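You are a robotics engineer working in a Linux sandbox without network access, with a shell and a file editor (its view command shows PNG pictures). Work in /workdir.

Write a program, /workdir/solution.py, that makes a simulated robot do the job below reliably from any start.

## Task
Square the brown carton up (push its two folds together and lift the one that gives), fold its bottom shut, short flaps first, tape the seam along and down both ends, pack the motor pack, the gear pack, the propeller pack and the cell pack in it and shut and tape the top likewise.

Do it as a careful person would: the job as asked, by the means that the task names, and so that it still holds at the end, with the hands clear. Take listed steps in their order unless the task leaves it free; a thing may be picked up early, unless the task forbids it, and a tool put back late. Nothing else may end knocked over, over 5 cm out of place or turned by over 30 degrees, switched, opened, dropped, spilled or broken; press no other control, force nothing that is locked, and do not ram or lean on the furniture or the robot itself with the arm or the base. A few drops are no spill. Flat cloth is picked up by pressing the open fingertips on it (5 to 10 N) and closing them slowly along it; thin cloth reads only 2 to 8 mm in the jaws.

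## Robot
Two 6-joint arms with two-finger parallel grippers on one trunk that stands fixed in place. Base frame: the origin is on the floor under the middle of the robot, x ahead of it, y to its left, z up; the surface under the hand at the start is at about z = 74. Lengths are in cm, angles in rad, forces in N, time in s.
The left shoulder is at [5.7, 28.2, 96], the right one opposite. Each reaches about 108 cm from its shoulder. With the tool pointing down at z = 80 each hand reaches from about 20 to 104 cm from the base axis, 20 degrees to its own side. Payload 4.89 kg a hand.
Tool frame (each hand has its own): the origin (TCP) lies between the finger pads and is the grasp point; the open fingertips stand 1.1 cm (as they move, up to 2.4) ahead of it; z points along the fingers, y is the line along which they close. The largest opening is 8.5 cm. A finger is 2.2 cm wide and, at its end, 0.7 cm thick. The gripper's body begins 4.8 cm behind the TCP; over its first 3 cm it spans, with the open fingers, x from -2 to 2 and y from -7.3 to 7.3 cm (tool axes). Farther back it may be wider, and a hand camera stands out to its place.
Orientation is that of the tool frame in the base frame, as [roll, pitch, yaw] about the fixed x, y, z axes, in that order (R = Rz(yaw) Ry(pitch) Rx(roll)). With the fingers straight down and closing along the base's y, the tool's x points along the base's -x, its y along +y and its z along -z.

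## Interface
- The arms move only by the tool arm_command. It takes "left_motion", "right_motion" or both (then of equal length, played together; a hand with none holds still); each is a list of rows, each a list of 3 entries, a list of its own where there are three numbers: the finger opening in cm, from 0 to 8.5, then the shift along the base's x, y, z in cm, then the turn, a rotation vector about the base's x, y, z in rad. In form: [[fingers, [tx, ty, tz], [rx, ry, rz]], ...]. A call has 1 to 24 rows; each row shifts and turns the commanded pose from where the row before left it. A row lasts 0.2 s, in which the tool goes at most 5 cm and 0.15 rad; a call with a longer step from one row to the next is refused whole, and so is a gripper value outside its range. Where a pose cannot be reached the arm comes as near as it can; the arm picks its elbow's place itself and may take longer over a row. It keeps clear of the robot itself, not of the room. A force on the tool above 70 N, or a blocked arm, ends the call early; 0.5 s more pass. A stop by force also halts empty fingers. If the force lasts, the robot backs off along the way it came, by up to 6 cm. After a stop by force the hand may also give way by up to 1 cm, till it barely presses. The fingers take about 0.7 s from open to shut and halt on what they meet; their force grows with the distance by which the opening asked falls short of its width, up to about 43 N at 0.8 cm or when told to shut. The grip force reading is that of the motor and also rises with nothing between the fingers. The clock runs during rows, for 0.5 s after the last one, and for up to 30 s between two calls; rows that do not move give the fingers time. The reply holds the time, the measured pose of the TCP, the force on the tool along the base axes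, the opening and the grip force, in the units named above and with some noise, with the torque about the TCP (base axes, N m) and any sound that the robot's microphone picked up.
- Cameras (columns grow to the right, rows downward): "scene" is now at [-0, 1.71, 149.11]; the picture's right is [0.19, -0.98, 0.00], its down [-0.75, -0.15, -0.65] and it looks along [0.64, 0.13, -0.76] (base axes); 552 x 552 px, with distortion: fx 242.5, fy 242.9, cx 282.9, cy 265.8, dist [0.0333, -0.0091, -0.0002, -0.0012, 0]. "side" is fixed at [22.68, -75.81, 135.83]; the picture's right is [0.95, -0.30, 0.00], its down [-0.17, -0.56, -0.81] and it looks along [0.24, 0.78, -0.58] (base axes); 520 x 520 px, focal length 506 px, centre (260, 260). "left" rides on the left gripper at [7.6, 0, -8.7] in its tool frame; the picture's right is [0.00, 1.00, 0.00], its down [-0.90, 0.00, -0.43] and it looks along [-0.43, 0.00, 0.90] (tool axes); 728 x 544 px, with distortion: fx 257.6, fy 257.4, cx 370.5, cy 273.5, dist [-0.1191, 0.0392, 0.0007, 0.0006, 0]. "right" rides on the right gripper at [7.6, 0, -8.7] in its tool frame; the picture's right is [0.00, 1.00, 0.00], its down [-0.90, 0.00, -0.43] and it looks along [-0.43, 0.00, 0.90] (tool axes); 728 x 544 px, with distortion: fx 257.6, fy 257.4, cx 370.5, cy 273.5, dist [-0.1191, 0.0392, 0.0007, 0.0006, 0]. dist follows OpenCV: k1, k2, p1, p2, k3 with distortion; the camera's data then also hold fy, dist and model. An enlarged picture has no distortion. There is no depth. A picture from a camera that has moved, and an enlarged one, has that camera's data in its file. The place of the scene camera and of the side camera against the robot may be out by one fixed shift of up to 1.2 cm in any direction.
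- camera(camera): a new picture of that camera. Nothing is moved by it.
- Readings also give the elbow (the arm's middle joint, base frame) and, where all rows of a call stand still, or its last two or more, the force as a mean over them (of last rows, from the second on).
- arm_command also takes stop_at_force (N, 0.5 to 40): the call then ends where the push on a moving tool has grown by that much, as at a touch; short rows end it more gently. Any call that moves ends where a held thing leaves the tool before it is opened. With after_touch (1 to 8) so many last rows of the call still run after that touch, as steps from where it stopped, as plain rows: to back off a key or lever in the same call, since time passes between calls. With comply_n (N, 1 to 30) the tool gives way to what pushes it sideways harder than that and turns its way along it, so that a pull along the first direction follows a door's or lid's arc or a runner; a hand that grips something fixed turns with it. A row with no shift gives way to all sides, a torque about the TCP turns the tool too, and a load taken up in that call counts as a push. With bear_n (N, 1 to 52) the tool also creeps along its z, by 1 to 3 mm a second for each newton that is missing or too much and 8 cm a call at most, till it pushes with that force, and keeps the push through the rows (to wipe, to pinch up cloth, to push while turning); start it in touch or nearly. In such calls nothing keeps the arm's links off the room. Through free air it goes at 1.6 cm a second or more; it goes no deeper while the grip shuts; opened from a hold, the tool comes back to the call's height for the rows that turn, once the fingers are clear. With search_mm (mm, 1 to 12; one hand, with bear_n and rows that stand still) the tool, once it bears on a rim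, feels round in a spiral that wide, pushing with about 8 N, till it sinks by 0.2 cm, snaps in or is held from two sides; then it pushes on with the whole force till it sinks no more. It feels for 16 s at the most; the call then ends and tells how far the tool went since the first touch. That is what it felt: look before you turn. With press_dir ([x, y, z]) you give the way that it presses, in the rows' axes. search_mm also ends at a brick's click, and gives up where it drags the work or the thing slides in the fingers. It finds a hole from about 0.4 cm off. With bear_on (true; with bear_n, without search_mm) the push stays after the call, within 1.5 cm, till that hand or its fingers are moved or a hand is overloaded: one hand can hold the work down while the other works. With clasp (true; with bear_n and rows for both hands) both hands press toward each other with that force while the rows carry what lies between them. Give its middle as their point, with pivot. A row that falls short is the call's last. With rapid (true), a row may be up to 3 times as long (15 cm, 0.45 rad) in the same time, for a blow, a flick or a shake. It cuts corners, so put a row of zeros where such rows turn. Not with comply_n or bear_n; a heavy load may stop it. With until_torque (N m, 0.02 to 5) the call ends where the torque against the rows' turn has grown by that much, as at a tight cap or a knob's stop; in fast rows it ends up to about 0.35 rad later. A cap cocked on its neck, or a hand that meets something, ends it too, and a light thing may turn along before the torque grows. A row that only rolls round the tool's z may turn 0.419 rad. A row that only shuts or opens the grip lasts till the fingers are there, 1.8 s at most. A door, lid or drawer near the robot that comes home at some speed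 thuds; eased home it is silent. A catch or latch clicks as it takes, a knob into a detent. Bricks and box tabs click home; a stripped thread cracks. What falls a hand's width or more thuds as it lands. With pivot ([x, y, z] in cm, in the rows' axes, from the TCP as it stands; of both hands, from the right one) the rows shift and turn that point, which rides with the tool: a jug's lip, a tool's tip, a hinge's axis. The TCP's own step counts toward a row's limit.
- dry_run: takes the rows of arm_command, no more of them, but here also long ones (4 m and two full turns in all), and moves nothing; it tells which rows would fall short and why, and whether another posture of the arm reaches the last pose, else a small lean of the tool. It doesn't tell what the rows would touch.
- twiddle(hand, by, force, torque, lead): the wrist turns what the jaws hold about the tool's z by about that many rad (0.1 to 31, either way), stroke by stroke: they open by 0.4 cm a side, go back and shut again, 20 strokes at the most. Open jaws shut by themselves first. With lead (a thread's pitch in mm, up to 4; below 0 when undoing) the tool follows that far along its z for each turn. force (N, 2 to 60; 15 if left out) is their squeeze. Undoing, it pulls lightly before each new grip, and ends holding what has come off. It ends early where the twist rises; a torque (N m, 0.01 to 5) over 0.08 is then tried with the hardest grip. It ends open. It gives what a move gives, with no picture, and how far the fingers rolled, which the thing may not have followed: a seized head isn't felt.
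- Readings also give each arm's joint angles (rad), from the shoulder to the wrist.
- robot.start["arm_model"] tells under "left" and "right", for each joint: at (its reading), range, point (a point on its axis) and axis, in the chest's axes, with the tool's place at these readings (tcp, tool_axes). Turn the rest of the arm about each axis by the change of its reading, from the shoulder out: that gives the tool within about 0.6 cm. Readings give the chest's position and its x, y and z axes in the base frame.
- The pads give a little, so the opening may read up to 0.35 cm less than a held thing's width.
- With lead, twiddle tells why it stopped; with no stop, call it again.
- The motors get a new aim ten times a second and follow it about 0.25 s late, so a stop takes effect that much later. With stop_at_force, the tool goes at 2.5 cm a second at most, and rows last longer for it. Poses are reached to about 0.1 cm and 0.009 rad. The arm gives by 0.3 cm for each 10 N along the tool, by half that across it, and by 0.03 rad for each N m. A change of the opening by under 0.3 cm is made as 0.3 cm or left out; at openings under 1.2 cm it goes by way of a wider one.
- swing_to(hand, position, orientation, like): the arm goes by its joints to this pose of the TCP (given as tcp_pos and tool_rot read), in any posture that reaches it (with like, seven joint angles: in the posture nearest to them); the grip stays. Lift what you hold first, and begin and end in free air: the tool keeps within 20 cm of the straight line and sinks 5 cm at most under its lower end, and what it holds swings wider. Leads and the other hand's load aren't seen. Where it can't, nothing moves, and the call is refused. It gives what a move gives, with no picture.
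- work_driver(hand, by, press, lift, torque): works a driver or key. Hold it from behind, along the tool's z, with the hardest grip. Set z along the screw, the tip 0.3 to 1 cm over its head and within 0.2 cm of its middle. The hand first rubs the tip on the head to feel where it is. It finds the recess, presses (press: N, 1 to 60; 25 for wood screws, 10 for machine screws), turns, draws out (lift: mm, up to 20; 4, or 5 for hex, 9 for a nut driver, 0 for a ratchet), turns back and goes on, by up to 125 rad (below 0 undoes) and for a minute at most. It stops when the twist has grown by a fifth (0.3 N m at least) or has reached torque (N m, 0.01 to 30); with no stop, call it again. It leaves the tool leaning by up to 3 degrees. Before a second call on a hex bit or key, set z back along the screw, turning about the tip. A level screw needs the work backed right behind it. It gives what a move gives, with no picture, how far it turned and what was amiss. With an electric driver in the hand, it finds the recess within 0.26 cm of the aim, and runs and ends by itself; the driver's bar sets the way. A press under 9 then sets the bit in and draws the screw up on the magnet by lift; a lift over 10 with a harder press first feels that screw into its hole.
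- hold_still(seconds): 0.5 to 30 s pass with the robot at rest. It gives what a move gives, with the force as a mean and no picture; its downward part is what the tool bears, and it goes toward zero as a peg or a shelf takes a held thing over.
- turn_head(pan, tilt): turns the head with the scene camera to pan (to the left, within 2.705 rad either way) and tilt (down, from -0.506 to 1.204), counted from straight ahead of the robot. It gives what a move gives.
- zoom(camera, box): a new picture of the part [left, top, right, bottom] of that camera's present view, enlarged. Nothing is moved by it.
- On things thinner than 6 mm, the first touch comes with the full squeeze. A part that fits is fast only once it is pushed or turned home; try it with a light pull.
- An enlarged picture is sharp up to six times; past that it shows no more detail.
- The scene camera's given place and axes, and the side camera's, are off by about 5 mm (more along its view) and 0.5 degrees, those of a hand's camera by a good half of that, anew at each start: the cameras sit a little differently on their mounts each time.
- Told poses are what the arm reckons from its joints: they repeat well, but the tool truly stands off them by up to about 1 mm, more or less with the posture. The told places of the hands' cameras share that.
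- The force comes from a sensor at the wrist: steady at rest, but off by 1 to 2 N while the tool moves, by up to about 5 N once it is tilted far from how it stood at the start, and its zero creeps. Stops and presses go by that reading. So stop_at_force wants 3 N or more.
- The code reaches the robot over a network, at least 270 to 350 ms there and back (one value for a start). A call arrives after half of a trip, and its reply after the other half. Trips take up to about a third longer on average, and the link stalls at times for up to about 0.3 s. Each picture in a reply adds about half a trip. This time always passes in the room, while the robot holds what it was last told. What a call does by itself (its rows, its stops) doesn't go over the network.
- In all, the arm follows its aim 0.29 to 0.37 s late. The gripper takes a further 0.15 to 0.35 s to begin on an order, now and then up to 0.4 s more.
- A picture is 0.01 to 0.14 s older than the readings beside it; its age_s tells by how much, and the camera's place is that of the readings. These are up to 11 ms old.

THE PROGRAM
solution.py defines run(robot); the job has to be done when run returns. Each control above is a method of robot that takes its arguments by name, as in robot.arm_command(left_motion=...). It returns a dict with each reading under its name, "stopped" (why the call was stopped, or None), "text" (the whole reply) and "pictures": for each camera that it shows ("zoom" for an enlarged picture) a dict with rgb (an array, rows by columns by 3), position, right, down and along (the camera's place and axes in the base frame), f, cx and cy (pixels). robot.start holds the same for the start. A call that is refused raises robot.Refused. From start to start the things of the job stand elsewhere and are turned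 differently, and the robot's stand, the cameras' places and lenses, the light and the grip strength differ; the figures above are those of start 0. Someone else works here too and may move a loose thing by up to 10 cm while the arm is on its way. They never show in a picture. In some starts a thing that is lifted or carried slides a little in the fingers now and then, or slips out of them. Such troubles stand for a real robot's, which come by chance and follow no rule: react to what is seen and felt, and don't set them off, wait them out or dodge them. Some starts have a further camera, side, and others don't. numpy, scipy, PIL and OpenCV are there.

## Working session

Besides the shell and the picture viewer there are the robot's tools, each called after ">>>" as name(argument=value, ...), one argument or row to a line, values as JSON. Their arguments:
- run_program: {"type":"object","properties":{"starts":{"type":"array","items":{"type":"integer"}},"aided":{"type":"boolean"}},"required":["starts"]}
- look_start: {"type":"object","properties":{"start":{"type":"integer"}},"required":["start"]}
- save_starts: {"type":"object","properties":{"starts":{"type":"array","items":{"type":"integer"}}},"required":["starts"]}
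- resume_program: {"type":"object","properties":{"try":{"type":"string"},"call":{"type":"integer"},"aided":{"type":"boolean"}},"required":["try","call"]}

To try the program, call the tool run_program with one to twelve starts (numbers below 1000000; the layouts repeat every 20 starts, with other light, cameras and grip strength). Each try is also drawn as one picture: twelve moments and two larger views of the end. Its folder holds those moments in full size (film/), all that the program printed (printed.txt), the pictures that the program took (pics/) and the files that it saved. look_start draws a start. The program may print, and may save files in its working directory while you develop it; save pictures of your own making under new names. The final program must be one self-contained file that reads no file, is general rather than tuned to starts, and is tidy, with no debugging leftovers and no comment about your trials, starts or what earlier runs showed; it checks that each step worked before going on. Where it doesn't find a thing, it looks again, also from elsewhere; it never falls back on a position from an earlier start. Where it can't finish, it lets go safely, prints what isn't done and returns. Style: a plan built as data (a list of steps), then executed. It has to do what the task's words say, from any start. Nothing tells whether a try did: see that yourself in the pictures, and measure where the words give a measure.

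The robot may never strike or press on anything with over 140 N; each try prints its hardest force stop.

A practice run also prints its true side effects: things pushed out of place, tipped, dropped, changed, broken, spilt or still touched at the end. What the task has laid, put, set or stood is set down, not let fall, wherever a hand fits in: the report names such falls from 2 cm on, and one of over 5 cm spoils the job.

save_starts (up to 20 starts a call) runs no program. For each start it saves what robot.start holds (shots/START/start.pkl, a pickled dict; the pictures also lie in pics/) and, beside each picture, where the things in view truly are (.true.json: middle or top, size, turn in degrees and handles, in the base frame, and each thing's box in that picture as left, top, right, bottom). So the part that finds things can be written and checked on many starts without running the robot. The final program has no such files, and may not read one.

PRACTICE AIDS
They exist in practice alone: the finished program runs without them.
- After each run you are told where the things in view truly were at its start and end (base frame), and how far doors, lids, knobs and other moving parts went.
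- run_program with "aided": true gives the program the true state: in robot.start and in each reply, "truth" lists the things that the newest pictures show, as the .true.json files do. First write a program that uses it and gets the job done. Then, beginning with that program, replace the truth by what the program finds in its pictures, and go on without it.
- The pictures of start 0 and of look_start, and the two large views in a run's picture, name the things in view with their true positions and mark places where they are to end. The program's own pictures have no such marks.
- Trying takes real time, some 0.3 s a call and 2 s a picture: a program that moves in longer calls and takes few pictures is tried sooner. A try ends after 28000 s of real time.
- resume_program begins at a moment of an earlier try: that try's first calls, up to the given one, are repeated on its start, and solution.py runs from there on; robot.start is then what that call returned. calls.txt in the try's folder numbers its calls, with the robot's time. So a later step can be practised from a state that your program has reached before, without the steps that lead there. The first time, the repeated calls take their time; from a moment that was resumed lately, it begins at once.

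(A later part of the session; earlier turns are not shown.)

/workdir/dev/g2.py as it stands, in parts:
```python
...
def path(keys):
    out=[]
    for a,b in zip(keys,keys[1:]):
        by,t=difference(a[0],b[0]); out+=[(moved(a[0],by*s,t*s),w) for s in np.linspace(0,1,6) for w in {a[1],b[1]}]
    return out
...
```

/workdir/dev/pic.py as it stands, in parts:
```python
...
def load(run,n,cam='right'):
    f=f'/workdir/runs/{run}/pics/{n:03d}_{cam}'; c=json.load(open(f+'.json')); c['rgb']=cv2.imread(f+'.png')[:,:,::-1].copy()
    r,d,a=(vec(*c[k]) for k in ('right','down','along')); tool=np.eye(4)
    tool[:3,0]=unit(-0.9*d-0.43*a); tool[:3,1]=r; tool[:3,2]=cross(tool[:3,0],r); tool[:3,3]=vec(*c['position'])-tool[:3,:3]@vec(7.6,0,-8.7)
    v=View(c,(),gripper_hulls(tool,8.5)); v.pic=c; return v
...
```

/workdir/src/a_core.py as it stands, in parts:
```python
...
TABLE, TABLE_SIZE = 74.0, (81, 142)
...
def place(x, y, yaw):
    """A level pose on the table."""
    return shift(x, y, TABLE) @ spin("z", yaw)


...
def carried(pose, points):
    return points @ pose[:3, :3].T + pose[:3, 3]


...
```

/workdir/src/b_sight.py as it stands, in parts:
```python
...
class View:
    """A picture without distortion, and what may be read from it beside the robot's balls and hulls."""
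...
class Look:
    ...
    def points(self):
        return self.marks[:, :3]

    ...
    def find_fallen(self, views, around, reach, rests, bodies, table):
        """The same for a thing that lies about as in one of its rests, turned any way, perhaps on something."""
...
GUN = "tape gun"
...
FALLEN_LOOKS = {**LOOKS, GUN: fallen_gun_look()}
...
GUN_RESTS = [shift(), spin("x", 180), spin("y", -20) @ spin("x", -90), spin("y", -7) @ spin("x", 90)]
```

View /workdir/pics/m.png

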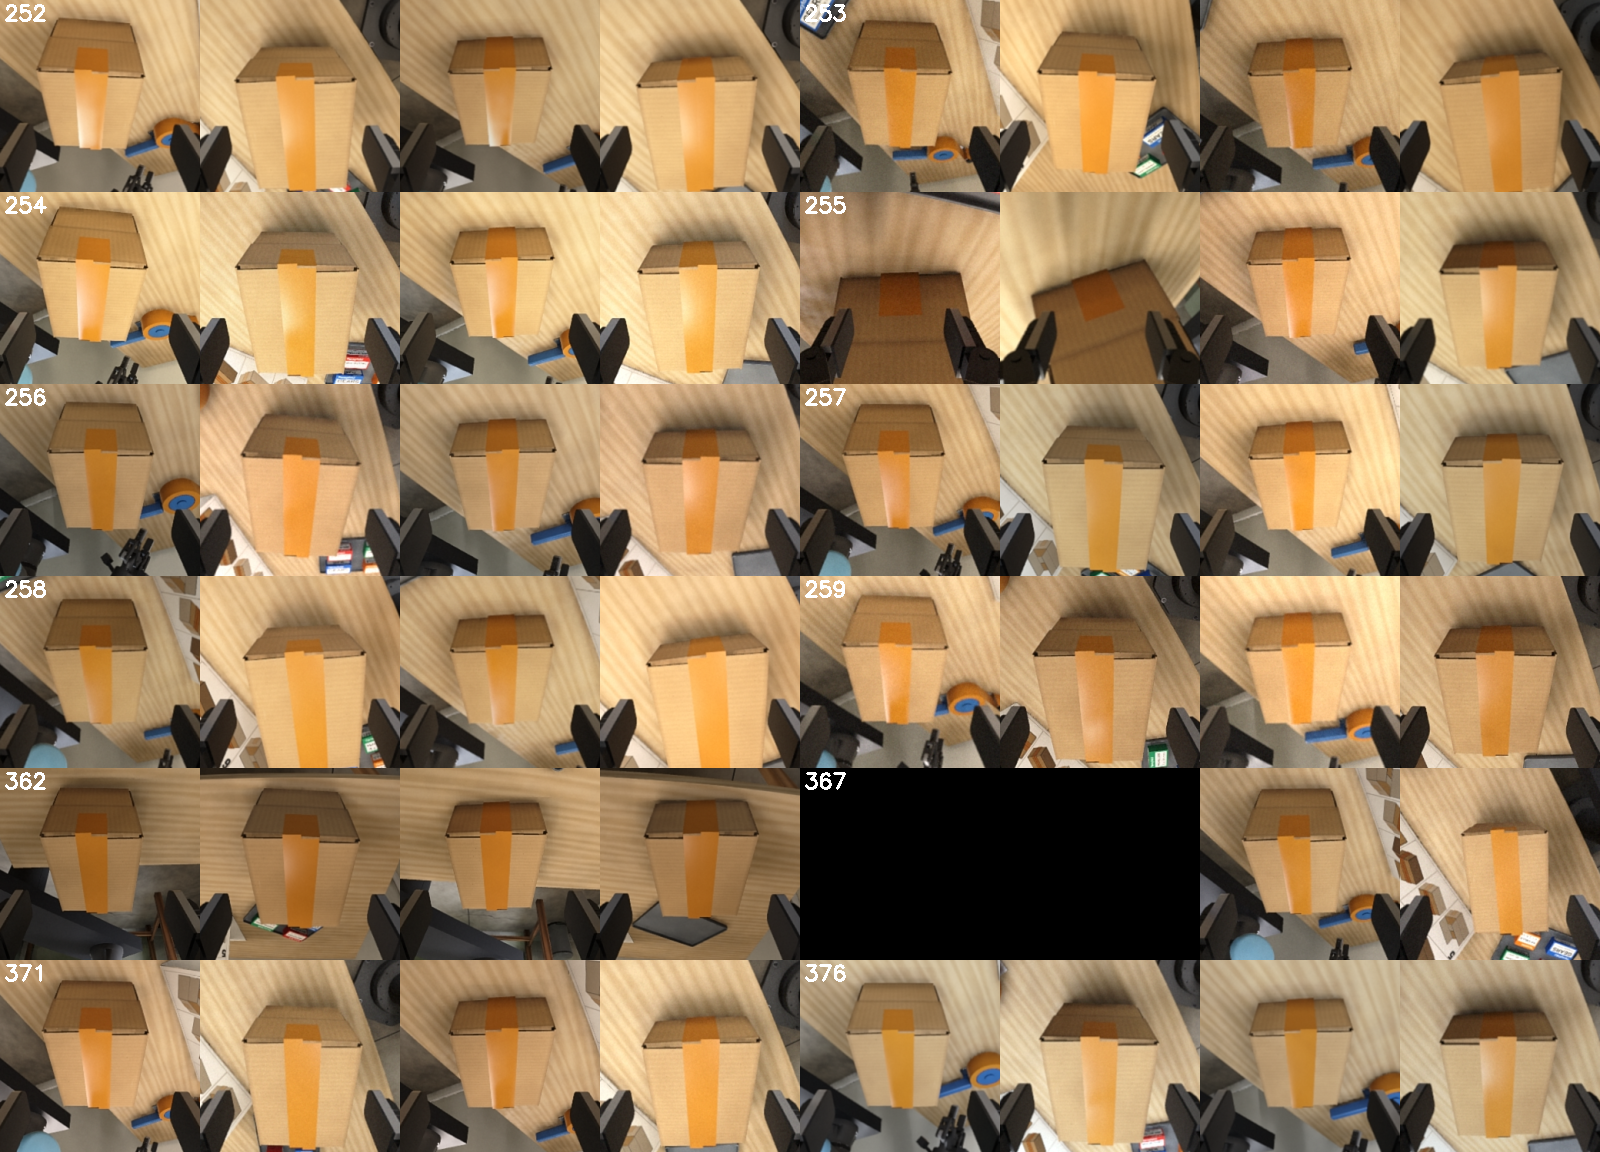

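```bash
cd /workdir && cat dev/t_agree2.py && cat dev/t367.py && cat dev/pic.py && cat dev/tail.py && cat dev/slip.py
```

```text
exec(open('/workdir/dev/pic.py').read())
import pickle,os,re,sys
from multiprocessing import Pool
def mk(raw):
    p,b,h=raw; p=dict(p); p['rgb']=cv2.imdecode(p['rgb'],1); return View(p,b,h)
jobs=[]
for d in sorted(glob.glob('/workdir/runs/0[6-8]*')):
    t=open(d+'/printed.txt').read() if os.path.exists(d+'/printed.txt') else ''
    L=re.findall(r'(\d+) fallen (.*?) views (\d) reach (\d+) .* fit (-?[\d.]+)(.*)',t)
    for a,b in zip(L,L[1:]):
        if b[3]=='4' and a[3]!='4' and all(os.path.exists(f'{d}/see{int(x[0]):03d}.pkl') for x in (a,b)): jobs.append((d,a,b))
def work(j):
    d,a,b=j; A,B=(pickle.load(open(f'{d}/see{int(x[0]):03d}.pkl','rb')) for x in (a,b)); name=b[1]; look=FALLEN_LOOKS[name]
    table=place(*pickle.load(open(f"/workdir/dev/lay{int(d.split('start')[1])%20}.pkl",'rb'))['table'])
    try:
        if not B['who'].startswith('fallen') or not A['who'].startswith('fallen'): return None
        q,_=look.find_fallen([mk(v) for v in A['views']],*A['args'][:2],GUN_RESTS if name==GUN else PACK_RESTS,A['args'][3],table)
        p,f=look.find_fallen([mk(v) for v in B['views']],*B['args'][:2],[*(GUN_RESTS if name==GUN else PACK_RESTS),shift(*-q[:3,3])@q],B['args'][3],table)
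    except Exception as e: return f'{d[14:]} {e!r}'[:80]
    g=look.rank([mk(v) for v in A['views']],p[None],0.6,0.25)[1]
    return f'{d[14:]} {name[:4]} old {a[4]}/{b[4]} new {f:.2f} agree {g:.2f}{b[5][:24]}'
print(len(jobs))
for j in [j for j in jobs if j[2][1]==GUN and ('077_start106' in j[0] or j[2][4] in ('0.23','0.19'))]: print(work(j),flush=True)
exec(open('/workdir/dev/pic.py').read())
import time
R='090_start367'; V={n:load(R,n) for n in (341,343,347,351,353,357,362,364,367)}; look=FALLEN_LOOKS[GUN]; far=[block(place(0,100,0),1,1,1)]
def rep(t,p,f): print(t,'mid',carried(p,look.points.mean(0)),'up',p[2,:3],'fit %.2f'%f)
for dx in (0,-1.5):
  table=place(63.84+dx,-27.8,-0.26)
  for ns,at,reach in (((341,343,347),(35,-55),14),((351,353,357),(35,-55),32),((362,364,367),(50,-3),26)):
    t=time.time(); p,f=look.find_fallen([V[ns[0]]],vec(*at,74),reach,GUN_RESTS,far,table); rep(f'{ns[0]} one',p,f); m=carried(p,look.points.mean(0))
    p,f=look.find_fallen([V[n] for n in ns[1:]],m,4,GUN_RESTS,far,table); rep('    two',p,f)
    print('    first view agrees', [round(float(look.rank([V[ns[0]]],p[None],s,0.25)[1]),2) for s in (0.3,0.6,1.0)], '%.0fs'%(time.time()-t))
    if ns[0]==341 and dx==0: np.save('/tmp/g367.npy',p)
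import glob,json,cv2,numpy as np
exec(''.join(open(f).read() for f in sorted(glob.glob('/workdir/src/*.py'))))
np.set_printoptions(precision=2,suppress=True,linewidth=170)
def load(run,n,cam='right'):
    f=f'/workdir/runs/{run}/pics/{n:03d}_{cam}'; c=json.load(open(f+'.json')); c['rgb']=cv2.imread(f+'.png')[:,:,::-1].copy()
    r,d,a=(vec(*c[k]) for k in ('right','down','along')); tool=np.eye(4)
    tool[:3,0]=unit(-0.9*d-0.43*a); tool[:3,1]=r; tool[:3,2]=cross(tool[:3,0],r); tool[:3,3]=vec(*c['position'])-tool[:3,:3]@vec(7.6,0,-8.7)
    v=View(c,(),gripper_hulls(tool,8.5)); v.pic=c; return v
def draw(v,pts):
    c=v.pic; im=c['rgb'][:,:,::-1].copy(); P=(pts-vec(*c['position']))@np.array([c['right'],c['down'],c['along']]).T
    uv=cv2.projectPoints(P.astype(float),np.zeros(3),np.zeros(3),np.array([[c['f'],0,c['cx']],[0,c['fy'],c['cy']],[0,0,1.]]),vec(*c['dist']))[0][:,0]
    im=cv2.resize(im,None,fx=2,fy=2)
    for u,w in uv: cv2.circle(im,(int(2*u),int(2*w)),1,(0,255,0),-1)
    u,w=(2*uv.mean(0)).astype(int); im=cv2.copyMakeBorder(im,200,200,200,200,0); return im[w+20:w+380,u:u+400]


# ================= development tail
import re, os, pickle, base64, time, traceback, inspect
np.set_printoptions(precision=2, suppress=True, linewidth=200)
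class Proxy:
    def __init__(s, robot, n):
        s.r_last, s.reply = [], None; s.r, s.n, s.start, s.Refused, s.T, s.clock = robot, n, robot.start, robot.Refused, {}, robot.start.get('clock', 0)
    def __getattr__(s, name):
        f = getattr(s.r, name)
        def call(**kw):
            r = f(**kw); s.n += 1; s.clock = r.get('clock', s.clock)
            for t in r.get('truth') or []: s.T[t['name'].replace('brown carton ', '')] = dict(t, n=s.n)
            if name == 'arm_command' and VERBOSE:
                fr = [x for x in inspect.stack()[1:6] if x.function not in ('follow', 'grip', 'follow_gently', 'slipping')][0]
                o = f'  {s.n} {s.clock:.0f}s {fr.function}:{fr.frame.f_locals.get("name", fr.lineno)} r{max(len(v) for k, v in kw.items() if k.endswith("motion"))}'
                for h in HANDS:
                    f3 = np.array(r[h + "_wrist_force"]) @ (JOB.carton.pose[:3, :3] if JOB.carton else np.eye(3))
                    o += f' {h[0].upper() if h + "_motion" in kw else h[0]}[{f3[0]:.1f} {f3[1]:.1f} {f3[2]:.1f}]' + (f'w{r[h + "_gripper_width"]:.2f}' if h + '_motion' in kw else '')
                if fr.function == 'move': o += ' ' + str(np.array(fr.frame.f_locals['stations'][-1], float))
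                if r['stopped']: o += ' STOP ' + r['stopped'][11:60]
                o += ''.join(' ' + l for l in r['text'].splitlines() if l.startswith('heard'))
                if VERBOSE > 1 or r['stopped'] or ('heard' in o and not o.endswith('heard: rip')): print(o)
                s.last = (getattr(s, 'r_last', [])[-2:] + [o]); s.r_last = s.last; s.reply = r
            return r
        return call
JOB = None; STEP = [0]
def fresh(): return {k: t for k, t in JOB.robot.T.items() if t['n'] > JOB.robot.n - 4}
def true_error(pose):
    T = fresh(); inv = np.linalg.inv(pose); o = ''
    for k, nm in (('brown carton', 'F'), ('back wall', 'B'), ('left wall', 'L'), ('right wall', 'R')):
        if k in T: o += f" {nm}{carried(inv, np.array(T[k]['centre'], float))}"
    if 'brown carton' in T: o += f" dyaw {(T['brown carton']['yaw'] - yaw_of(pose) + 90) % 180 - 90:.1f}"
    return o + ' ' + ' '.join(sorted(''.join(w[0] for w in k.split()) + f"={t['now']:.0f}" for k, t in T.items() if 'now' in t and abs(t['now']) > 3))
def true_pose(c):
    T = fresh(); f = T.get('brown carton')
    if not f: return None
    y0 = yaw_of(c.pose); yaw = y0 + (f['yaw'] - y0 + 90) % 180 - 90
    if c.turns is None: return place(*f['centre'][:2], yaw) @ shift(-7.5)
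    for a, b in (('left wall', 'right wall'), ('brown carton', 'back wall')):
        if a in T and b in T: return place(*(np.array(T[a]['centre'][:2]) + T[b]['centre'][:2]) / 2, yaw)
    return place(*f['centre'][:2], yaw) @ shift(-1.3 * (c.turns == 0), {1: -7.5, 3: 7.5}.get(c.turns, 0))
_init = View.__init__
def init(self, picture, balls=(), hulls=()):
    _init(self, picture, balls, hulls); self.raw = (dict(picture, rgb=cv2.imencode('.png', np.ascontiguousarray(picture['rgb']))[1]), balls, hulls)
View.__init__ = init
def dump(views, who, tp, a, k):
    c = JOB.carton
    pickle.dump(dict(views=[(dict(v.raw[0], position=v.position), *v.raw[1:]) for v in views], who=who, true=tp, T=fresh(), carton=c and (c.pose, c.turns, c.folds), args=a, kw=k, step=STEP[0], keys=JOB.arms.keys), open(f'see{JOB.robot.n:03d}.pkl', 'wb'))
def brief(v): return '[' + ' '.join(f'{x:.1f}' for x in v) + ']'
_cfind = Carton.find
def cfind(self, views, *a):
    pose, fit = _cfind(self, views, *a); tp = true_pose(self)
    print(f'  {JOB.robot.n} carton {self.turns},{self.folds} moved {brief(spot_of(np.linalg.inv(self.pose) @ pose))} fit {fit:.2f}' + ('' if tp is None else f' err {brief(spot_of(np.linalg.inv(tp) @ pose))} ' + true_error(pose).split('dyaw')[-1].split(' ', 2)[-1]))
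    dump(views, 'carton', tp, a, {})
    return (tp, 1.0) if CHEAT and tp is not None else (pose, fit)
Carton.find = cfind
def thing_error(name, pose):
    t = fresh().get('blue tape gun' if name == GUN else name)
    if not t: return ''
    c = carried(pose, vec(9.45, 1.7, 2.9) * (name == GUN)); m = 360 if name == GUN else 180
    return f" err {brief(c - t['centre'])} {(yaw_of(pose) - t['yaw'] + m / 2) % m - m / 2:.0f} tilt {np.degrees(np.arccos(min(1, pose[2, 2]))):.0f}/{t.get('tilt', 0)}"
_find = Look.find
def find(self, views, *a, **k):
    pose, fit = _find(self, views, *a, **k); fr = inspect.stack()[1]; who = fr.function
    if who == '<genexpr>': return pose, fit
    name = next((k for L in (LOOKS, FALLEN_LOOKS) for k, l in L.items() if l is self), "") or fr.frame.f_locals.get("name", "")
    o = f'  {JOB.robot.n} {who} {name} {brief(spot_of(pose))} fit {fit:.2f}' + thing_error(name, pose)
    if who == 'calibrate': o = f'  calibrate {(np.linalg.inv(a[0]) @ pose)[:3, 3]} {fit:.2f}'
    elif who not in ('survey', 'search_for', 'ready_pack'): dump(views, who + ' ' + name, None, a, k)
    if who not in ('survey', 'ready_pack') or VERBOSE > 1 or fit < 0.25: print(o)
    return pose, fit
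Look.find = find
_ff = Look.find_fallen
def find_fallen(self, views, *a):
    pose, fit = _ff(self, views, *a); name = next(k for k, l in FALLEN_LOOKS.items() if l is self)
    print(f'  {JOB.robot.n} fallen {name} views {len(views)} reach {a[1]} {brief(pose[:3, 3])} up {brief(pose[2, :3])} fit {fit:.2f}' + thing_error(name, pose)); dump(views, 'fallen ' + name, None, a, {})
    return pose, fit
Look.find_fallen = find_fallen
_gs = grasp_seen
def grasp_seen(view, tool, grasp):
    G, fit = _gs(view, tool, grasp); g = grasp @ np.linalg.inv(G); t = fresh().get('blue tape gun')
    e = brief(carried(np.linalg.inv(tool @ np.linalg.inv(G)), np.array(t['centre'], float)) - (9.45, 1.7, 2.9)) if t else ''
    print(f'  {JOB.robot.n} grasp slide {carried(g, grasp[:3, 3])[0] - grasp[0, 3]:.1f} turn {np.degrees(np.arctan2(-g[2, 0], g[0, 0])):.1f} fit {fit:.2f} err {e}')
    return G, fit
_search = search
def search(room_of, *a, **k):
    s, m = _search(room_of, *a, **k)
    if m < 0.3 and inspect.stack()[1].function not in ('best_rest',) or inspect.stack()[1].function in ('room_at_best_places', 'drag'): print(f'  search {inspect.stack()[1].function} {s.round(0)} room {m:.1f} at {room_of(*s).argmin()}')
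    return s, m
def snap(job, size=50, at=None):
    c = job.robot.camera(camera='scene')['pictures']['scene'] if not hasattr(job, 'cam') else job.cam
    job.cam = {k: c[k] for k in ('position', 'right', 'down', 'along', 'f', 'cx', 'cy')}
    d = (job.carton.pose[:3, 3] + Z * 12 if at is None else at) - np.array(c['position']); zc = d @ c['along']
    u, v, k = c['cx'] + c['f'] * (d @ c['right']) / zc, c['cy'] + c['f'] * (d @ c['down']) / zc, c['f'] * size / 2 / zc
    job.robot.zoom(camera='scene', box=[int(max(0, u - k)), int(max(0, v - k)), int(min(551, u + k)), int(min(551, v + k))])
    print(f'  {job.robot.n} snap' + true_error(job.carton.pose))
_run, _Job = run, Job
class Stop(BaseException): pass
def wrap(number, step):
    action = step.action
    def act(job, *a):
        if number < FIRST and not STEP[0]: return
        if number >= LAST: raise Stop
        STEP[0] = number; print(f'#{number} {step.what} @{job.robot.n} {job.robot.clock:.0f}s')
        st = {k: v for k, v in job.__dict__.items() if k not in ('robot', 'arms', 'carton', 'cam')}
        if job.carton:
            st.update(keys=job.arms.keys, loads=job.arms.loads, carton=(job.carton.pose, job.carton.turns, job.carton.folds))
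            open(f'state{number}' + ('_%d' % job.robot.n if os.path.exists(f'state{number}.txt') else '') + '.txt', 'w').write(f'{job.robot.n} ' + base64.b64encode(pickle.dumps(st)).decode())
        try: action(job, *a)
        except Failure as e:
            if not isinstance(e, Slip) and job.robot.reply:
                print('  LAST' + '\n  LAST'.join(job.robot.r_last)); print('  LAST ' + ' '.join(f'{x.name}:{x.lineno}' for x in traceback.extract_tb(e.__traceback__)[1:]))
                if 'short of' in str(e): print('  LAST ' + ' | '.join(l[:150] for l in job.robot.reply['text'].splitlines() if not re.match(r'(left|right)_(?!joint)|chest|head|clock', l)))
            if job.carton and VERBOSE: snap(job)
            raise
        if number in SNAPS: snap(job)
    step.action = act
def run(robot):
    global JOB, Job
    JOB = job = _Job(Proxy(robot, CALL)); Job = lambda robot: job
    if STATE:
        st = pickle.loads(base64.b64decode(STATE)); job.arms.keys, job.arms.loads = st.pop('keys'), st.pop('loads')
        c = st.pop('carton'); job.carton = Carton(c[0], c[1], c[2] or 0); job.__dict__.update(st)
        if LOST:
            job.arms.keys = Arms(robot).keys; job.arms.loads = {h: NO_LOAD for h in HANDS}; job.held = None
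            job.things[LOST] = job.arms.pose(hand_for(LOST)); job.unsure.add(LOST); job.homes.setdefault(LOST, job.things[LOST])
            if job.unloaded is None: job.see_carton(in_doubt=True)
        job.things.setdefault('table', place(*TABLE_SPOT))
        for d in (job.things, job.places):
            if 'gun' in d: d[GUN] = d.pop('gun')
    for number, step in enumerate(PLAN): wrap(number, step)
    try: _run(job.robot)
    except Stop: pass
    except Exception: print(traceback.format_exc()[-900:])
    print(f'END @{job.robot.n} {job.robot.clock:.0f}s')
    if QUIET: print(' ' * 1500)

# ---- practice slips: the fingers open in mid-move
import zlib
SLIP = dict(done=[], left=None, rng=None)
_getattr = Proxy.__getattr__
def slip_getattr(s, name):
    call = _getattr(s, name)
    if name != 'arm_command': return call
    def slipping(**kw):
        if SLIP['rng'] is None:
            SLIP['rng'] = np.random.default_rng(zlib.crc32(np.ascontiguousarray(s.start['pictures']['scene']['rgb'][::9, ::9]).tobytes()) + SEED if 'scene' in s.start.get('pictures', {}) else SEED)
        who = [x.function for x in inspect.stack()[1:5] if x.function not in ('follow', 'grip', 'follow_gently')][0]
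        for stage, (hand, steps, span) in enumerate(STAGES):
            rows = kw.get(hand + '_motion')
            if rows and JOB.arms.holds(hand) and kw.get('stop_at_force', 20) == 20 and who in SLIP_IN and stage not in SLIP['done'] and STEP[0] in steps:
                if SLIP['left'] is None: SLIP['left'] = int(SLIP['rng'].integers(*span))
                k = SLIP['left']; SLIP['left'] -= len(rows)
                if k < len(rows):
                    k = min(k, 21); SLIP['left'] = None; SLIP['done'].append(stage); w = min(8.5, JOB.arms.width(hand) + 1.0)
                    new = {m: [list(r) for r in v[:k + 3]] for m, v in kw.items() if m.endswith('motion')}
                    for r in new[hand + '_motion'][k:]: r[0] = w
                    call(**new); s.hold_still(seconds=1)
                    r = dict(call(**{hand + '_motion': [[rows[0][0], [0, 0, 0], [0, 0, 0]]]}))
                    r['stopped'] = f'stopped in row {k + 1} ({hand} hand): the held thing left the tool'
                    print(f'  {s.n} SLIP in {who} hand at {np.array(r[hand + "_tcp_pos"])}')
                    return r
        return call(**kw)
    return slipping
Proxy.__getattr__ = slip_getattr
SEED, SLIP_IN = 2, ('travel', 'take_gun', 'lay_gun_down', 'pack', 'move_gun')
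STAGES = [('right', (12, 13, 14), (8, 85)), ('left', (21, 24), (2, 45)), ('left', (27, 30), (2, 45)), ('right', (37, 38, 39), (8, 85))]
```

```bash
cd /workdir && sed -n 130,245p src/b_sight.py && grep -n "GUN_RESTS\|PACK_RESTS\|FALLEN_LOOKS\|FAINTLY_LIKE\|^LIKE" src/*.py
```

```text
        return self.add(points, unit(end - start), faces, -1, weight)

    def outline(self, corners, weight=1.0, count=8):
        for start, end in zip(corners, corners[1:] + corners[:1]):
            self.line(start, end, weight, count=count)
        return self

    def circle(self, middle, radius, weight=1.0, face=Z):
        return self.add(ring(middle, radius), cross(Z, ring((0, 0, 0), 1)), (face, face), -1, weight)

    def box(self, length, width, bottom, top, x=0.0, rest=1.0, weight=1.0, count=8):
        """The edges of a box, of which the top ones weigh most. Each shows where one of its two faces does."""
        corners = [vec(*corner) + X * x for corner in corners_of(length, width, 0)]
        low, high, normals = Z * bottom, Z * top, [X, Y, -X, -Y]
        for i, normal in enumerate(normals):
            start, end = corners[i], corners[(i + 1) % 4]
            self.line(start + high, end + high, weight, (normal, Z), count)
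            self.line(start + low, end + low, rest, (normal, -Z), count)
            self.line(start + low, start + high, rest * min(1, (top - bottom) / width), (normal, normals[i - 1]), count)
        return self

    def placed(self, frame):
        self.marks[:, :12] = (self.marks[:, :12].reshape(-1, 3) @ frame[:3, :3].T).reshape(-1, 12)
        self.marks[:, :3] += frame[:3, 3]
        return self

    def patch(self, colour, points, weight=1.0, face=Z):
        return self.add(np.array(points, float), X, (face, face), COLOURS.index(colour), weight)

    def evidence(self, view, sheet, poses):
        """For each pose: how well the marks in view fit, and their weight."""
        turns, origins, axes = map(np.float32, (poses[:, :3, :3], poses[:, :3, 3] - view.position, view.axes))
        points, tangents, face, other_face = np.split(self.marks[:, :12].T, 4)
        x, y, depth = (axes @ turns @ points + (origins @ axes.T)[:, :, None]).transpose(1, 0, 2)
        tx, ty, tz = (axes @ turns @ tangents).transpose(1, 0, 2)
        x, y = x / np.maximum(depth, 1), y / np.maximum(depth, 1)
        direction = np.rint(np.arctan2(ty - y * tz, tx - x * tz) * (DIRECTIONS / np.pi)).astype(np.int32) % DIRECTIONS
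        layer = np.where(self.marks[:, 12] < 0, direction, DIRECTIONS + self.marks[:, 12])
        height, width = view.open.shape
        u, v = np.clip(view.cx + view.f * x, 0, width - 1), np.clip(view.cy + view.f * y, 0, height - 1)
        eye = -(origins[:, None] @ turns)[:, 0]
        facing = np.maximum(*(eye @ normal - (points * normal).sum(0) for normal in (face, other_face)))
        facing /= np.maximum(depth, 1)
        in_sight = (facing > 0.1) & (depth > 1) & (view.open[v.astype(np.int32), u.astype(np.int32)] > 0)
        weights = self.marks[:, 13] * in_sight
        if self.by_area:
            weights *= 3 * np.minimum(facing, 1)
        values = cv2.remap(sheet, u.astype(np.float32), (v + layer * height).astype(np.float32), cv2.INTER_LINEAR)
        return np.array([(values * weights).sum(1), weights.sum(1)])

    def rank(self, views, poses, slack, share):
        """The order of the poses by the evidence of all views, forgiving so many cm, and the fit of the first.

        A fit is above 0 for a likeness. It is less where not even this share of the marks is in view.
        """
        total = np.zeros((2, len(poses)))
        middle = carried(poses.mean(0), self.points.mean(0))
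        for view in views:
            sheet = view.sheet(min(max(slack, self.slack) * view.f / np.linalg.norm(middle - view.position), 20))
            for i in range(0, len(poses), 4000):
                total[:, i:i + 4000] += self.evidence(view, sheet, poses[i:i + 4000])
        order = np.argsort(-total[0])
        return order, total[0, order[0]] / max(total[1, order[0]], share * self.marks[:, 13].sum())

    def find(self, views, around, reach, swing, step, rise=0.0, share=0.5):
        """The best pose within a level reach, a rise and a swing about the vertical from another, and its fit."""
        radius = np.linalg.norm(self.marks[:, :2], axis=1).mean()
        cell = vec(step, step, step, min(15.0, math.degrees(step / radius)))
        counts = np.ceil(vec(reach, reach, rise, swing) / cell)
        spots = lattice(*counts) * cell
        for keep in (60, 30, 12, 6, 4, 3, 2, 1):
            poses = about(around[:3, 3], poses_at(spots)) @ around
            order, fit = self.rank(views, poses, cell[0] / 2, share)
            if cell[0] < 0.06 or keep == 1:
                return poses[order[0]], fit
            cell /= 2
            spots = spots[order[:keep], None] + lattice(*2 * np.sign(counts)) * cell
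            spots = np.unique(spots.reshape(-1, 4).round(4), axis=0)

    def lowest(self, poses, table):
        """For each pose, how high it lies over the table. What stands out over the edge may hang down."""
        local = np.float32(np.linalg.inv(table) @ poses)
        x, y, z = (local[:, :3, :3] @ self.points.T + local[:, :3, 3:]).transpose(1, 0, 2)
        return np.where((abs(x) < TABLE_SIZE[0] / 2 - 2) & (abs(y) < TABLE_SIZE[1] / 2 - 2), z, math.inf).min(1)

    def find_fallen(self, views, around, reach, rests, bodies, table):
        """The same for a thing that lies about as in one of its rests, turned any way, perhaps on something."""
        rng, middle = np.random.default_rng(0), self.points.mean(0)
        radius = np.linalg.norm(self.points - middle, axis=1).mean()
        spots = place(*around[:2], 0) @ poses_at(lattice(*np.ceil(vec(reach, reach, 0, 24) / 2)) * (2, 2, 0, 15))
        heights = [0.2 - ((self.points - middle) @ rest[2, :3]).min() for rest in rests]
        poses = np.concatenate([spots @ shift(z=z) @ rest @ shift(*-middle) for z, rest in zip(heights, rests)])
        for spread in 1.2 * 0.8 ** np.arange(14):
            free = distance_to(bodies, poses[:, :3, :3] @ middle + poses[:, :3, 3]) > 0.5
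            poses = poses[free] if free.any() else poses
            order, fit = self.rank(views, poses, spread, 0.25)
            best = poses[order[:int(10 + 150 * spread ** 2)]]
            poses = np.repeat(best, 6000 // len(best), 0)
            centres = poses[:, :3, :3] @ middle
            turns = Rotation.from_rotvec(rng.normal(0, 0.7 * spread / radius, centres.shape))
            poses[:, :3, :3] = turns.as_matrix() @ poses[:, :3, :3]
            poses[:, :3, 3] += centres - turns.apply(centres) + rng.normal(0, 0.6 * spread, centres.shape)
            lowest = self.lowest(poses, table)
            poses[:, 2, 3] -= np.where(lowest < spread + 0.2, lowest, 0)
            poses = np.concatenate([best, poses])
        return best[0], fit


def poses_at(spots):
    """Level poses from rows of x, y, z and yaw."""
    poses = np.tile(np.eye(4), (len(spots), 1, 1))
    poses[:, :3, :3] = Rotation.from_rotvec(np.outer(spots[:, 3], Z), degrees=True).as_matrix()
    poses[:, :3, 3] = spots[:, :3]
    return poses


src/b_sight.py:424:FALLEN_LOOKS = {**LOOKS, GUN: fallen_gun_look()}
src/b_sight.py:425:PACK_RESTS = [shift(), shift(z=3), spin("x", 180), spin("x", 90), spin("y", 90)]
src/b_sight.py:426:GUN_RESTS = [shift(), spin("x", 180), spin("y", -20) @ spin("x", -90), spin("y", -7) @ spin("x", 90)]
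src/c_ways.py:253:    return [(rest @ shift(z=-carried(aslant, FALLEN_LOOKS[GUN].points)[:, 2].min()) @ aslant @ grasp, 0.0)]
src/d_job.py:138:LIKE, FAINTLY_LIKE = 0.28, 0.18    # the least fit of a look that counts as the thing
src/d_job.py:158:    return place(*spot_of(pose)) @ shift(z=-FALLEN_LOOKS[name].points[:, 2].min())
src/d_job.py:311:        hand, look, last = [hand_for(name)], FALLEN_LOOKS[name], self.things[name]
src/d_job.py:312:        rests, unlike = (GUN_RESTS, self.fixtures(GUN)) if name == GUN else (PACK_RESTS, self.fixtures("tray"))
src/d_job.py:319:            if fit < 0.5 * FAINTLY_LIKE:
src/d_job.py:325:            if fit > FAINTLY_LIKE and look.rank(overview, pose[None], 0.6, 0.25)[1] > 0.4 * FAINTLY_LIKE:
src/d_job.py:336:        look, like = (LOOKS[name], LIKE) if from_above else (FALLEN_LOOKS[name], FAINTLY_LIKE)
src/d_job.py:459:        by = self.drag(hand_for(name), carried(pose, FALLEN_LOOKS[name].points[::3]), self.surroundings(name),
src/d_job.py:737:            way, outline = gun_laying_keys(rest, grasp), carried(rest, FALLEN_LOOKS[GUN].points[::3])
src/d_job.py:914:            self.things[other] = pose if fit > FAINTLY_LIKE else self.things.get(other, tray)
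src/d_job.py:915:            if fit <= FAINTLY_LIKE:
```

```bash
cd /workdir && sed -n 255,480p src/d_job.py
```

```text
    def survey(self):
        arms = self.arms
        for hand in HANDS:
            self.calibrate(hand, self.robot.start["pictures"][hand])
        arms.follow({hand: [raised(key, max(0, 114 - key[0][2, 3]))] for hand, key in arms.keys.items()}, 4.9)
        arms.travel(HOME, [block(place(130, 0, 0), 180, 300, 28)])
        wanted = {"flat": (flat_carton_look(), place(60, -20, 90), 42, 100, 1.5),
                  "tray": (tray_look(), place(60, 15, 0), 35, 90, 2),
                  "leaflet": (leaflet_look(), place(75, -10, 0), 40, 70, 2.5),
                  "table": (table_look(), place(75, -15, 0), 39, 60, 3),
                  GUN: (LOOKS[GUN], place(65, -55, 0), 45, 100, 1.5)}
        for pan in (-0.2, -0.6, 0.2):
            self.robot.turn_head(pan=pan, tilt=0.9)
            views = self.views("scene", *HANDS)
            for name, (look, *search_range) in list(wanted.items()):
                pose, fit = look.find(views[:1], *search_range)
                if fit > LIKE:
                    closer, fit = look.find(views[1:], pose, 3, 5, 0.6)
                    self.things[name] = closer if fit > LIKE else pose
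                    del wanted[name]
            if not wanted:
                self.carton = Carton(self.things.pop("flat"))
                return
        raise Failure("not found: " + ", ".join(wanted))

    def see_carton(self, free=HANDS, in_doubt=False):
        """Looks from where the hands are; unless that clearly shows the expected, the free ones look from above."""
        carton, views = self.carton, self.views(*HANDS)
        pose, fit = carton.find(views, 6, 15, 1.0, 0.15)
        if in_doubt or fit < LIKE or apart(pose, carton.pose, 10) > 1.8:
            middle = carton.pose[:3, 3] + Z * (carton.height + carton.over)
            bearings = [yaw_of(carton.pose) + bearing for bearing in ((0, 180) if free == HANDS else (-105,))]
            views += self.go_and_view(free, middle, 36, bearings, 25)
            pose, fit = carton.find(views, 5, 12, 1.0, 0.3)
            if free == HANDS or self.held in PACKS:
                elsewhere, better = carton.find(views, 15, 45, 1.2, 0.3)
                pose, fit = (elsewhere, better) if better > fit + 0.03 else (pose, fit)
            if fit < 0.45 * LIKE:
                raise Failure("the carton is not to be seen as it should be")
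        self.carton = carton.at(pose)
        return apart(pose, carton.pose, 10)

    def see_carton_in_place(self, free=HANDS):
        change = self.see_carton(free)
        if apart(self.carton.pose, self.stand, 10) > 5:
            raise Failure("the carton has left its place")
        return change

    def clear_way_for(self, name):
        """Sends the hand home that is not needed for this thing, unless it holds the flaps down."""
        if self.unloaded is None:
            self.travel({hand: HOME[hand] for hand in HANDS if hand != hand_for(name)})

    def search_for(self, name):
        """Looks from high above its last and first places, then round the carton, and at a find from two sides."""
        hand, look, last = [hand_for(name)], FALLEN_LOOKS[name], self.things[name]
        rests, unlike = (GUN_RESTS, self.fixtures(GUN)) if name == GUN else (PACK_RESTS, self.fixtures("tray"))
        self.unsure.add(name)
        self.clear_way_for(name)
        places = [(last[:3, 3], 14), (last[:3, 3], 32), (self.homes.get(name, last)[:3, 3], 26)]
        for point, reach in places + [(point, 26) for point in carried(self.carton.pose, ring((0, 0, 0), 20, 4))]:
            overview = self.go_and_view(hand, vec(*point[:2], TABLE + 2), 45, [180], 0, (45, 22))
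            pose, fit = look.find_fallen(overview, point, reach, rests, unlike, self.things["table"])
            if fit < 0.5 * FAINTLY_LIKE:
                continue
            middle, as_seen = carried(pose, look.points.mean(0)), shift(*-pose[:3, 3]) @ pose
            views = [view for bearing in (120, 240)
                     for view in self.go_and_view(hand, middle, 30, [bearing], 15, (30, 20))]
            pose, fit = look.find_fallen(views, middle, 4, [*rests, as_seen], unlike, self.things["table"])
            if fit > FAINTLY_LIKE and look.rank(overview, pose[None], 0.6, 0.25)[1] > 0.4 * FAINTLY_LIKE:
                flat, fit = LOOKS[name].find(views, lying_flat(name, pose), 1.5, 5, 0.4, 0.8 * (name in PACKS))
                self.things[name] = flat if fit > LIKE and apart(pose, flat, 12) < 2.6 else pose
                self.unsure.remove(name)
                return
        raise Failure(f"the {name} is not to be seen")

    def see_thing(self, name):
        """Looks from where the hand is, and searches unless that shows the expected. Tells how far it has moved."""
        known = self.things[name]
        from_above = name == GUN and lies_flat(name, known)
        look, like = (LOOKS[name], LIKE) if from_above else (FALLEN_LOOKS[name], FAINTLY_LIKE)
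        pose, fit = look.find(self.views(hand_for(name)), known, 3, 10, 0.5, share=0.4)
        if name in self.unsure or fit < like or apart(pose, known, 5) > 2.8:
            self.search_for(name)
        else:
            self.things[name] = pose
        return np.linalg.norm(carried(self.things[name] - known, look.points.mean(0)))

    def approach(self, legs_for, see):
        """Goes to where the legs begin, and again till a look from there shows nothing new."""
        change = math.inf
        for _ in range(5):
            legs = legs_for()
            self.travel(first_keys(next(iter(legs.values()))))
            if change < 2:
                return legs
            change = see()
        raise Failure("what the hands went for is not where they looked for it")

    # ---- taking, setting down and sliding things

    def grasps_with_room(self, name, pose, grasps):
        """Pairs of room and grasp, for a thing in this pose."""
        def room_of(grasp):
            key = pose @ grasp, openings(name, grasp)[0]
            way = [key, backed(key, 5), self.above(backed(key, 5), 5)]
            return room_along([{hand_for(name): way}], self.arms.keys, bodies)

        bodies = self.surroundings(name) + (gun_bodies(pose)[:2] if name == GUN else [])
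        return [(room_of(grasp), grasp) for grasp in grasps]

    def best_grasp(self, name, grasps, trouble=lambda grasp: 0):
        """The one with the most room and the least trouble, and its room. Having failed counts as trouble."""
        def worth(room, grasp):
            misses = sum(np.allclose(grasp, other) for other in self.missed)
            return merit(room) - trouble(grasp) - 1.5 * misses - 100 * (room.min() < TIGHT)

        room, grasp = max(self.grasps_with_room(name, self.things[name], grasps), key=lambda entry: worth(*entry))
        return grasp, room.min()

    def take(self, name, choose):
        """Grips a thing. Choose gives a grasp, and the room that it leaves, for where the thing lies now."""
        arms, hand = self.arms, hand_for(name)

        def legs_for():
            self.grasp, room = choose()
            if room < TIGHT:
                raise Failure(f"there is no room to take the {name} where it lies")
            key = self.things[name] @ self.grasp, openings(name, self.grasp)[0]
            return {"above": {hand: [self.above(backed((key[0], OPEN), 5), 5)]},
                    "near": {hand: [backed(key, 5)]}, "down": {hand: [key]}}

        legs = self.approach(legs_for, lambda: self.see_thing(name))
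        self.homes.setdefault(name, self.things[name])
        self.unsure.add(name)
        self.missed.append(self.grasp)
        arms.follow_gently(legs["near"], 0.5, 8)
        touched = arms.follow(legs["down"], 0.5, stop_at_force=8)
        if touched and apart(arms.pose(hand), legs["down"][hand][0][0], 0) > 0.6:
            raise Failure(f"the fingers met something on their way to the {name}")
        arms.grip(hand, openings(name, self.grasp)[1])
        if abs(arms.width(hand) - spans(name, self.grasp)[1]) > 0.6 or arms.width(hand) < arms.keys[hand][1] + 0.15:
            raise Failure(f"the fingers did not close on the {name}")
        self.missed.clear()
        self.held, self.picked_at, arms.loads[hand] = name, arms.keys[hand], load_of(name, self.grasp)

    def set_down(self, key, slack=3.0):
        """Lowers what is held till it bears on something, at most so far above the key, lets go of it and leaves."""
        arms, name, hand = self.arms, self.held, hand_for(self.held)
        if not arms.follow({hand: [raised(key, -2.5)]}, 0.45, stop_at_force=8 if name == GUN else 4):
            raise Failure(f"there is nothing to set the {name} on")
        if arms.pose(hand)[2, 3] > key[0][2, 3] + slack:
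            raise Failure(f"something is in the {name}'s way")
        self.things[name], self.held = arms.pose(hand) @ np.linalg.inv(self.grasp), None
        self.unsure.remove(name)
        arms.release(hand, openings(name, self.grasp)[0])
        near = backed(arms.keys[hand], 5)
        arms.follow({hand: [near, self.above(near, 5)]}, 3)

    def empty_hands(self):
        """Takes what is held back to where it came from."""
        if self.held and self.picked_at is None:
            self.lay_gun_down()
        elif self.held:
            self.travel({hand_for(self.held): raised(self.picked_at, 20)}, 3, 0.1)
            self.set_down(self.picked_at, 20)

    def drag(self, hand, outline, bodies, room_at, usual, spread):
        """Presses the shut fingers on what has this outline, and draws it to where it has room.

        Gives the shift, which is about the usual one, or None if there is no room for any.
        """
        arms, top = self.arms, vec(*outline.mean(0)[:2], outline[:, 2].max())

        def keys(x, y, bearing, lean):
            return [touching(shift(*top), at, leaning(bearing, lean), 0) for at in ((0, 0, 2), (0, 0, 0), (x, y, 0))]

        def room_of(x, y, *attitude):
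            way, passing = keys(x, y, *attitude), np.array([outline + vec(x, y, 0) * share for share in (0.4, 0.7, 1)])
            rooms = room_at(shift(x, y)), 3 * distance_to(bodies, passing).min() + 1, self.table_room(passing[-1])
            return np.append(room_along([{hand: [self.above(way[0], 6), *way]}], arms.keys, bodies), rooms)

        (x, y, *attitude), room = search(room_of, (*usual, 180, 5), (spread, spread, 60, 16))
        if room < TIGHT:
            return None
        near, *_ = keys(x, y, *attitude)
        self.travel({hand: self.above(near, 6)})
        arms.follow({hand: [near]})
        unloaded = arms.force(hand)
        if not arms.follow({hand: [raised(near, TABLE - top[2] - 2)]}, 0.3, stop_at_force=3):
            raise Failure(f"the {hand} hand found nothing to press on")
        arms.press(hand, 10, unloaded)
        arms.follow_gently({hand: [(shift(x, y) @ arms.keys[hand][0], 0.0)]}, 0.5)
        arms.follow({hand: [raised(arms.keys[hand], 1), self.above(arms.keys[hand], 8)]})
        return shift(x, y)

    def slide_free(self, name, grasps):
        """Draws a thing to where one of the grasps has room. Tells whether that could be done."""
        def room_at(by):
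            return max(room.min() for room, _ in self.grasps_with_room(name, by @ pose, grasps))

        pose = self.things[name]
        self.unsure.add(name)
        by = self.drag(hand_for(name), carried(pose, FALLEN_LOOKS[name].points[::3]), self.surroundings(name),
                       room_at, (0, 0), 11 if name == GUN else 4)
        if by is None:
            self.unsure.remove(name)
        else:
            self.things[name] = by @ pose
            self.search_for(name)
        return by is not None

    def slide_tray(self, goal):
        for _ in range(3):
            tray = self.things["tray"]
            by, _ = difference(tray, goal)
            if np.linalg.norm(by) < 2.5:
                return
            rim = carried(tray, np.array(corners_of(19, 25, 1.4)))
            self.drag("left", rim, self.obstacles("tray"), lambda by: 5, by[:2], 0.1)
            pose, fit = LOOKS["tray"].find(self.go_and_view(["left"], goal[:3, 3], 45, [180], 0), goal, 22, 40, 2)
            if fit < LIKE:
                raise Failure("the tray is not to be seen")
            self.things["tray"] = pose
        raise Failure("the tray does not slide to its place")
```

```bash
cd /workdir && cat > dev/t_agree3.py <<'EOF'
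exec(open('/workdir/dev/pic.py').read())
import pickle,os,re,sys
from multiprocessing import Pool
def mk(raw):
    p,b,h=raw; p=dict(p); p['rgb']=cv2.imdecode(p['rgb'],1); return View(p,b,h)
jobs=[]
for d in sorted(glob.glob('/workdir/runs/0[6-8]*')):
    t=open(d+'/printed.txt').read() if os.path.exists(d+'/printed.txt') else ''
    L=re.findall(r'(\d+) fallen (.*?) views (\d) reach (\d+) (.*) fit (-?[\d.]+)(.*)',t)
    for a,b in zip(L,L[1:]):
        if b[3]=='4' and a[3]!='4' and all(os.path.exists(f'{d}/see{int(x[0]):03d}.pkl') for x in (a,b)): jobs.append((d,a,b))
def work(j):
    d,a,b=j; A,B=(pickle.load(open(f'{d}/see{int(x[0]):03d}.pkl','rb')) for x in (a,b)); name=b[1]; look=FALLEN_LOOKS[name]
    table=place(*pickle.load(open(f"/workdir/dev/lay{int(d.split('start')[1])%20}.pkl",'rb'))['table'])
    V=[mk(v) for v in B['views']]; o=f'{d[14:]} old {b[4]} {b[5]}{b[6][:30]}'
    for nm,tb in (('hang',table),('nohang',place(*B['args'][0][:2],0))):
        p,f=look.find_fallen(V,*B['args'][:2],GUN_RESTS,B['args'][3],tb)
        o+=f'\n    {nm} {p[:3,3]} up {p[2,:3]} {f:.2f} lowest {carried(p,look.points)[:,2].min():.1f} local {carried(np.linalg.inv(table)@p,look.points.mean(0))}'
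    return o
print(TABLE_SIZE)
for j in [j for j in jobs if j[2][1]==GUN and ('077_start106' in j[0])]: print(work(j),flush=True)
EOF
time python3 dev/t_agree3.py; nproc
```

```text
(81, 142)
077_start106 old [44.6 -48.9 77.1] up [0.4 -0.9 0.0] 0.38
    hang [ 44.52 -48.9   78.13] up [ 0.39 -0.9  -0.2 ] 0.24 lowest 74.0 local [-27.11 -23.71   6.36]
    nohang [ 44.52 -48.9   78.13] up [ 0.39 -0.9  -0.2 ] 0.24 lowest 74.0 local [-27.11 -23.71   6.36]
077_start106 old [45.4 -48.4 77.2] up [0.4 -0.9 -0.0] 0.37 err [-0.1 -0.0 0.0] -1 tilt 9
    hang [ 45.41 -48.35  77.21] up [ 0.35 -0.94 -0.  ] 0.37 lowest 74.0 local [-26.48 -23.39   5.66]
    nohang [ 45.41 -48.35  77.21] up [ 0.35 -0.94 -0.  ] 0.37 lowest 74.0 local [-26.48 -23.39   5.66]
077_start106 old [46.2 -48.4 78.3] up [0.3 -0.9 -0.2] 0.26 err [-0.3 -0.9 0.5] -0 tilt 1
    hang [ 46.21 -47.91  77.16] up [ 0.35 -0.94  0.  ] 0.37 lowest 74.0 local [-26.   -23.28   5.65]
    nohang [ 46.21 -47.91  77.16] up [ 0.35 -0.94  0.  ] 0.37 lowest 74.0 local [-26.   -23.28   5.65]
077_start106 old [47.7 -70.0 78.0] up [0.4 -0.9 -0.2] 0.27 err [-0.5 -0.3 0.4] 0 tilt 10
    hang [ 47.69 -70.    77.95] up [ 0.36 -0.91 -0.19] 0.27 lowest 74.0 local [-24.71 -45.56   5.97]
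    nohang [ 47.69 -70.    77.95] up [ 0.36 -0.91 -0.19] 0.27 lowest 74.0 local [-24.71 -45.56   5.97]
077_start106 old [53.3 -67.6 74.0] up [-0.0 -0.0 1.0] 0.23 err [-0.2 -0.1 0.0] 1 tilt 0/
    hang [ 53.37 -67.6   74.  ] up [-0. -0.  1.] 0.23 lowest 74.0 local [-16.28 -35.53   3.13]
    nohang [ 53.37 -67.6   74.  ] up [-0. -0.  1.] 0.23 lowest 74.0 local [-16.28 -35.53   3.13]
2
real	0m51.787s
user	1m28.220s
sys	0m3.717s
```

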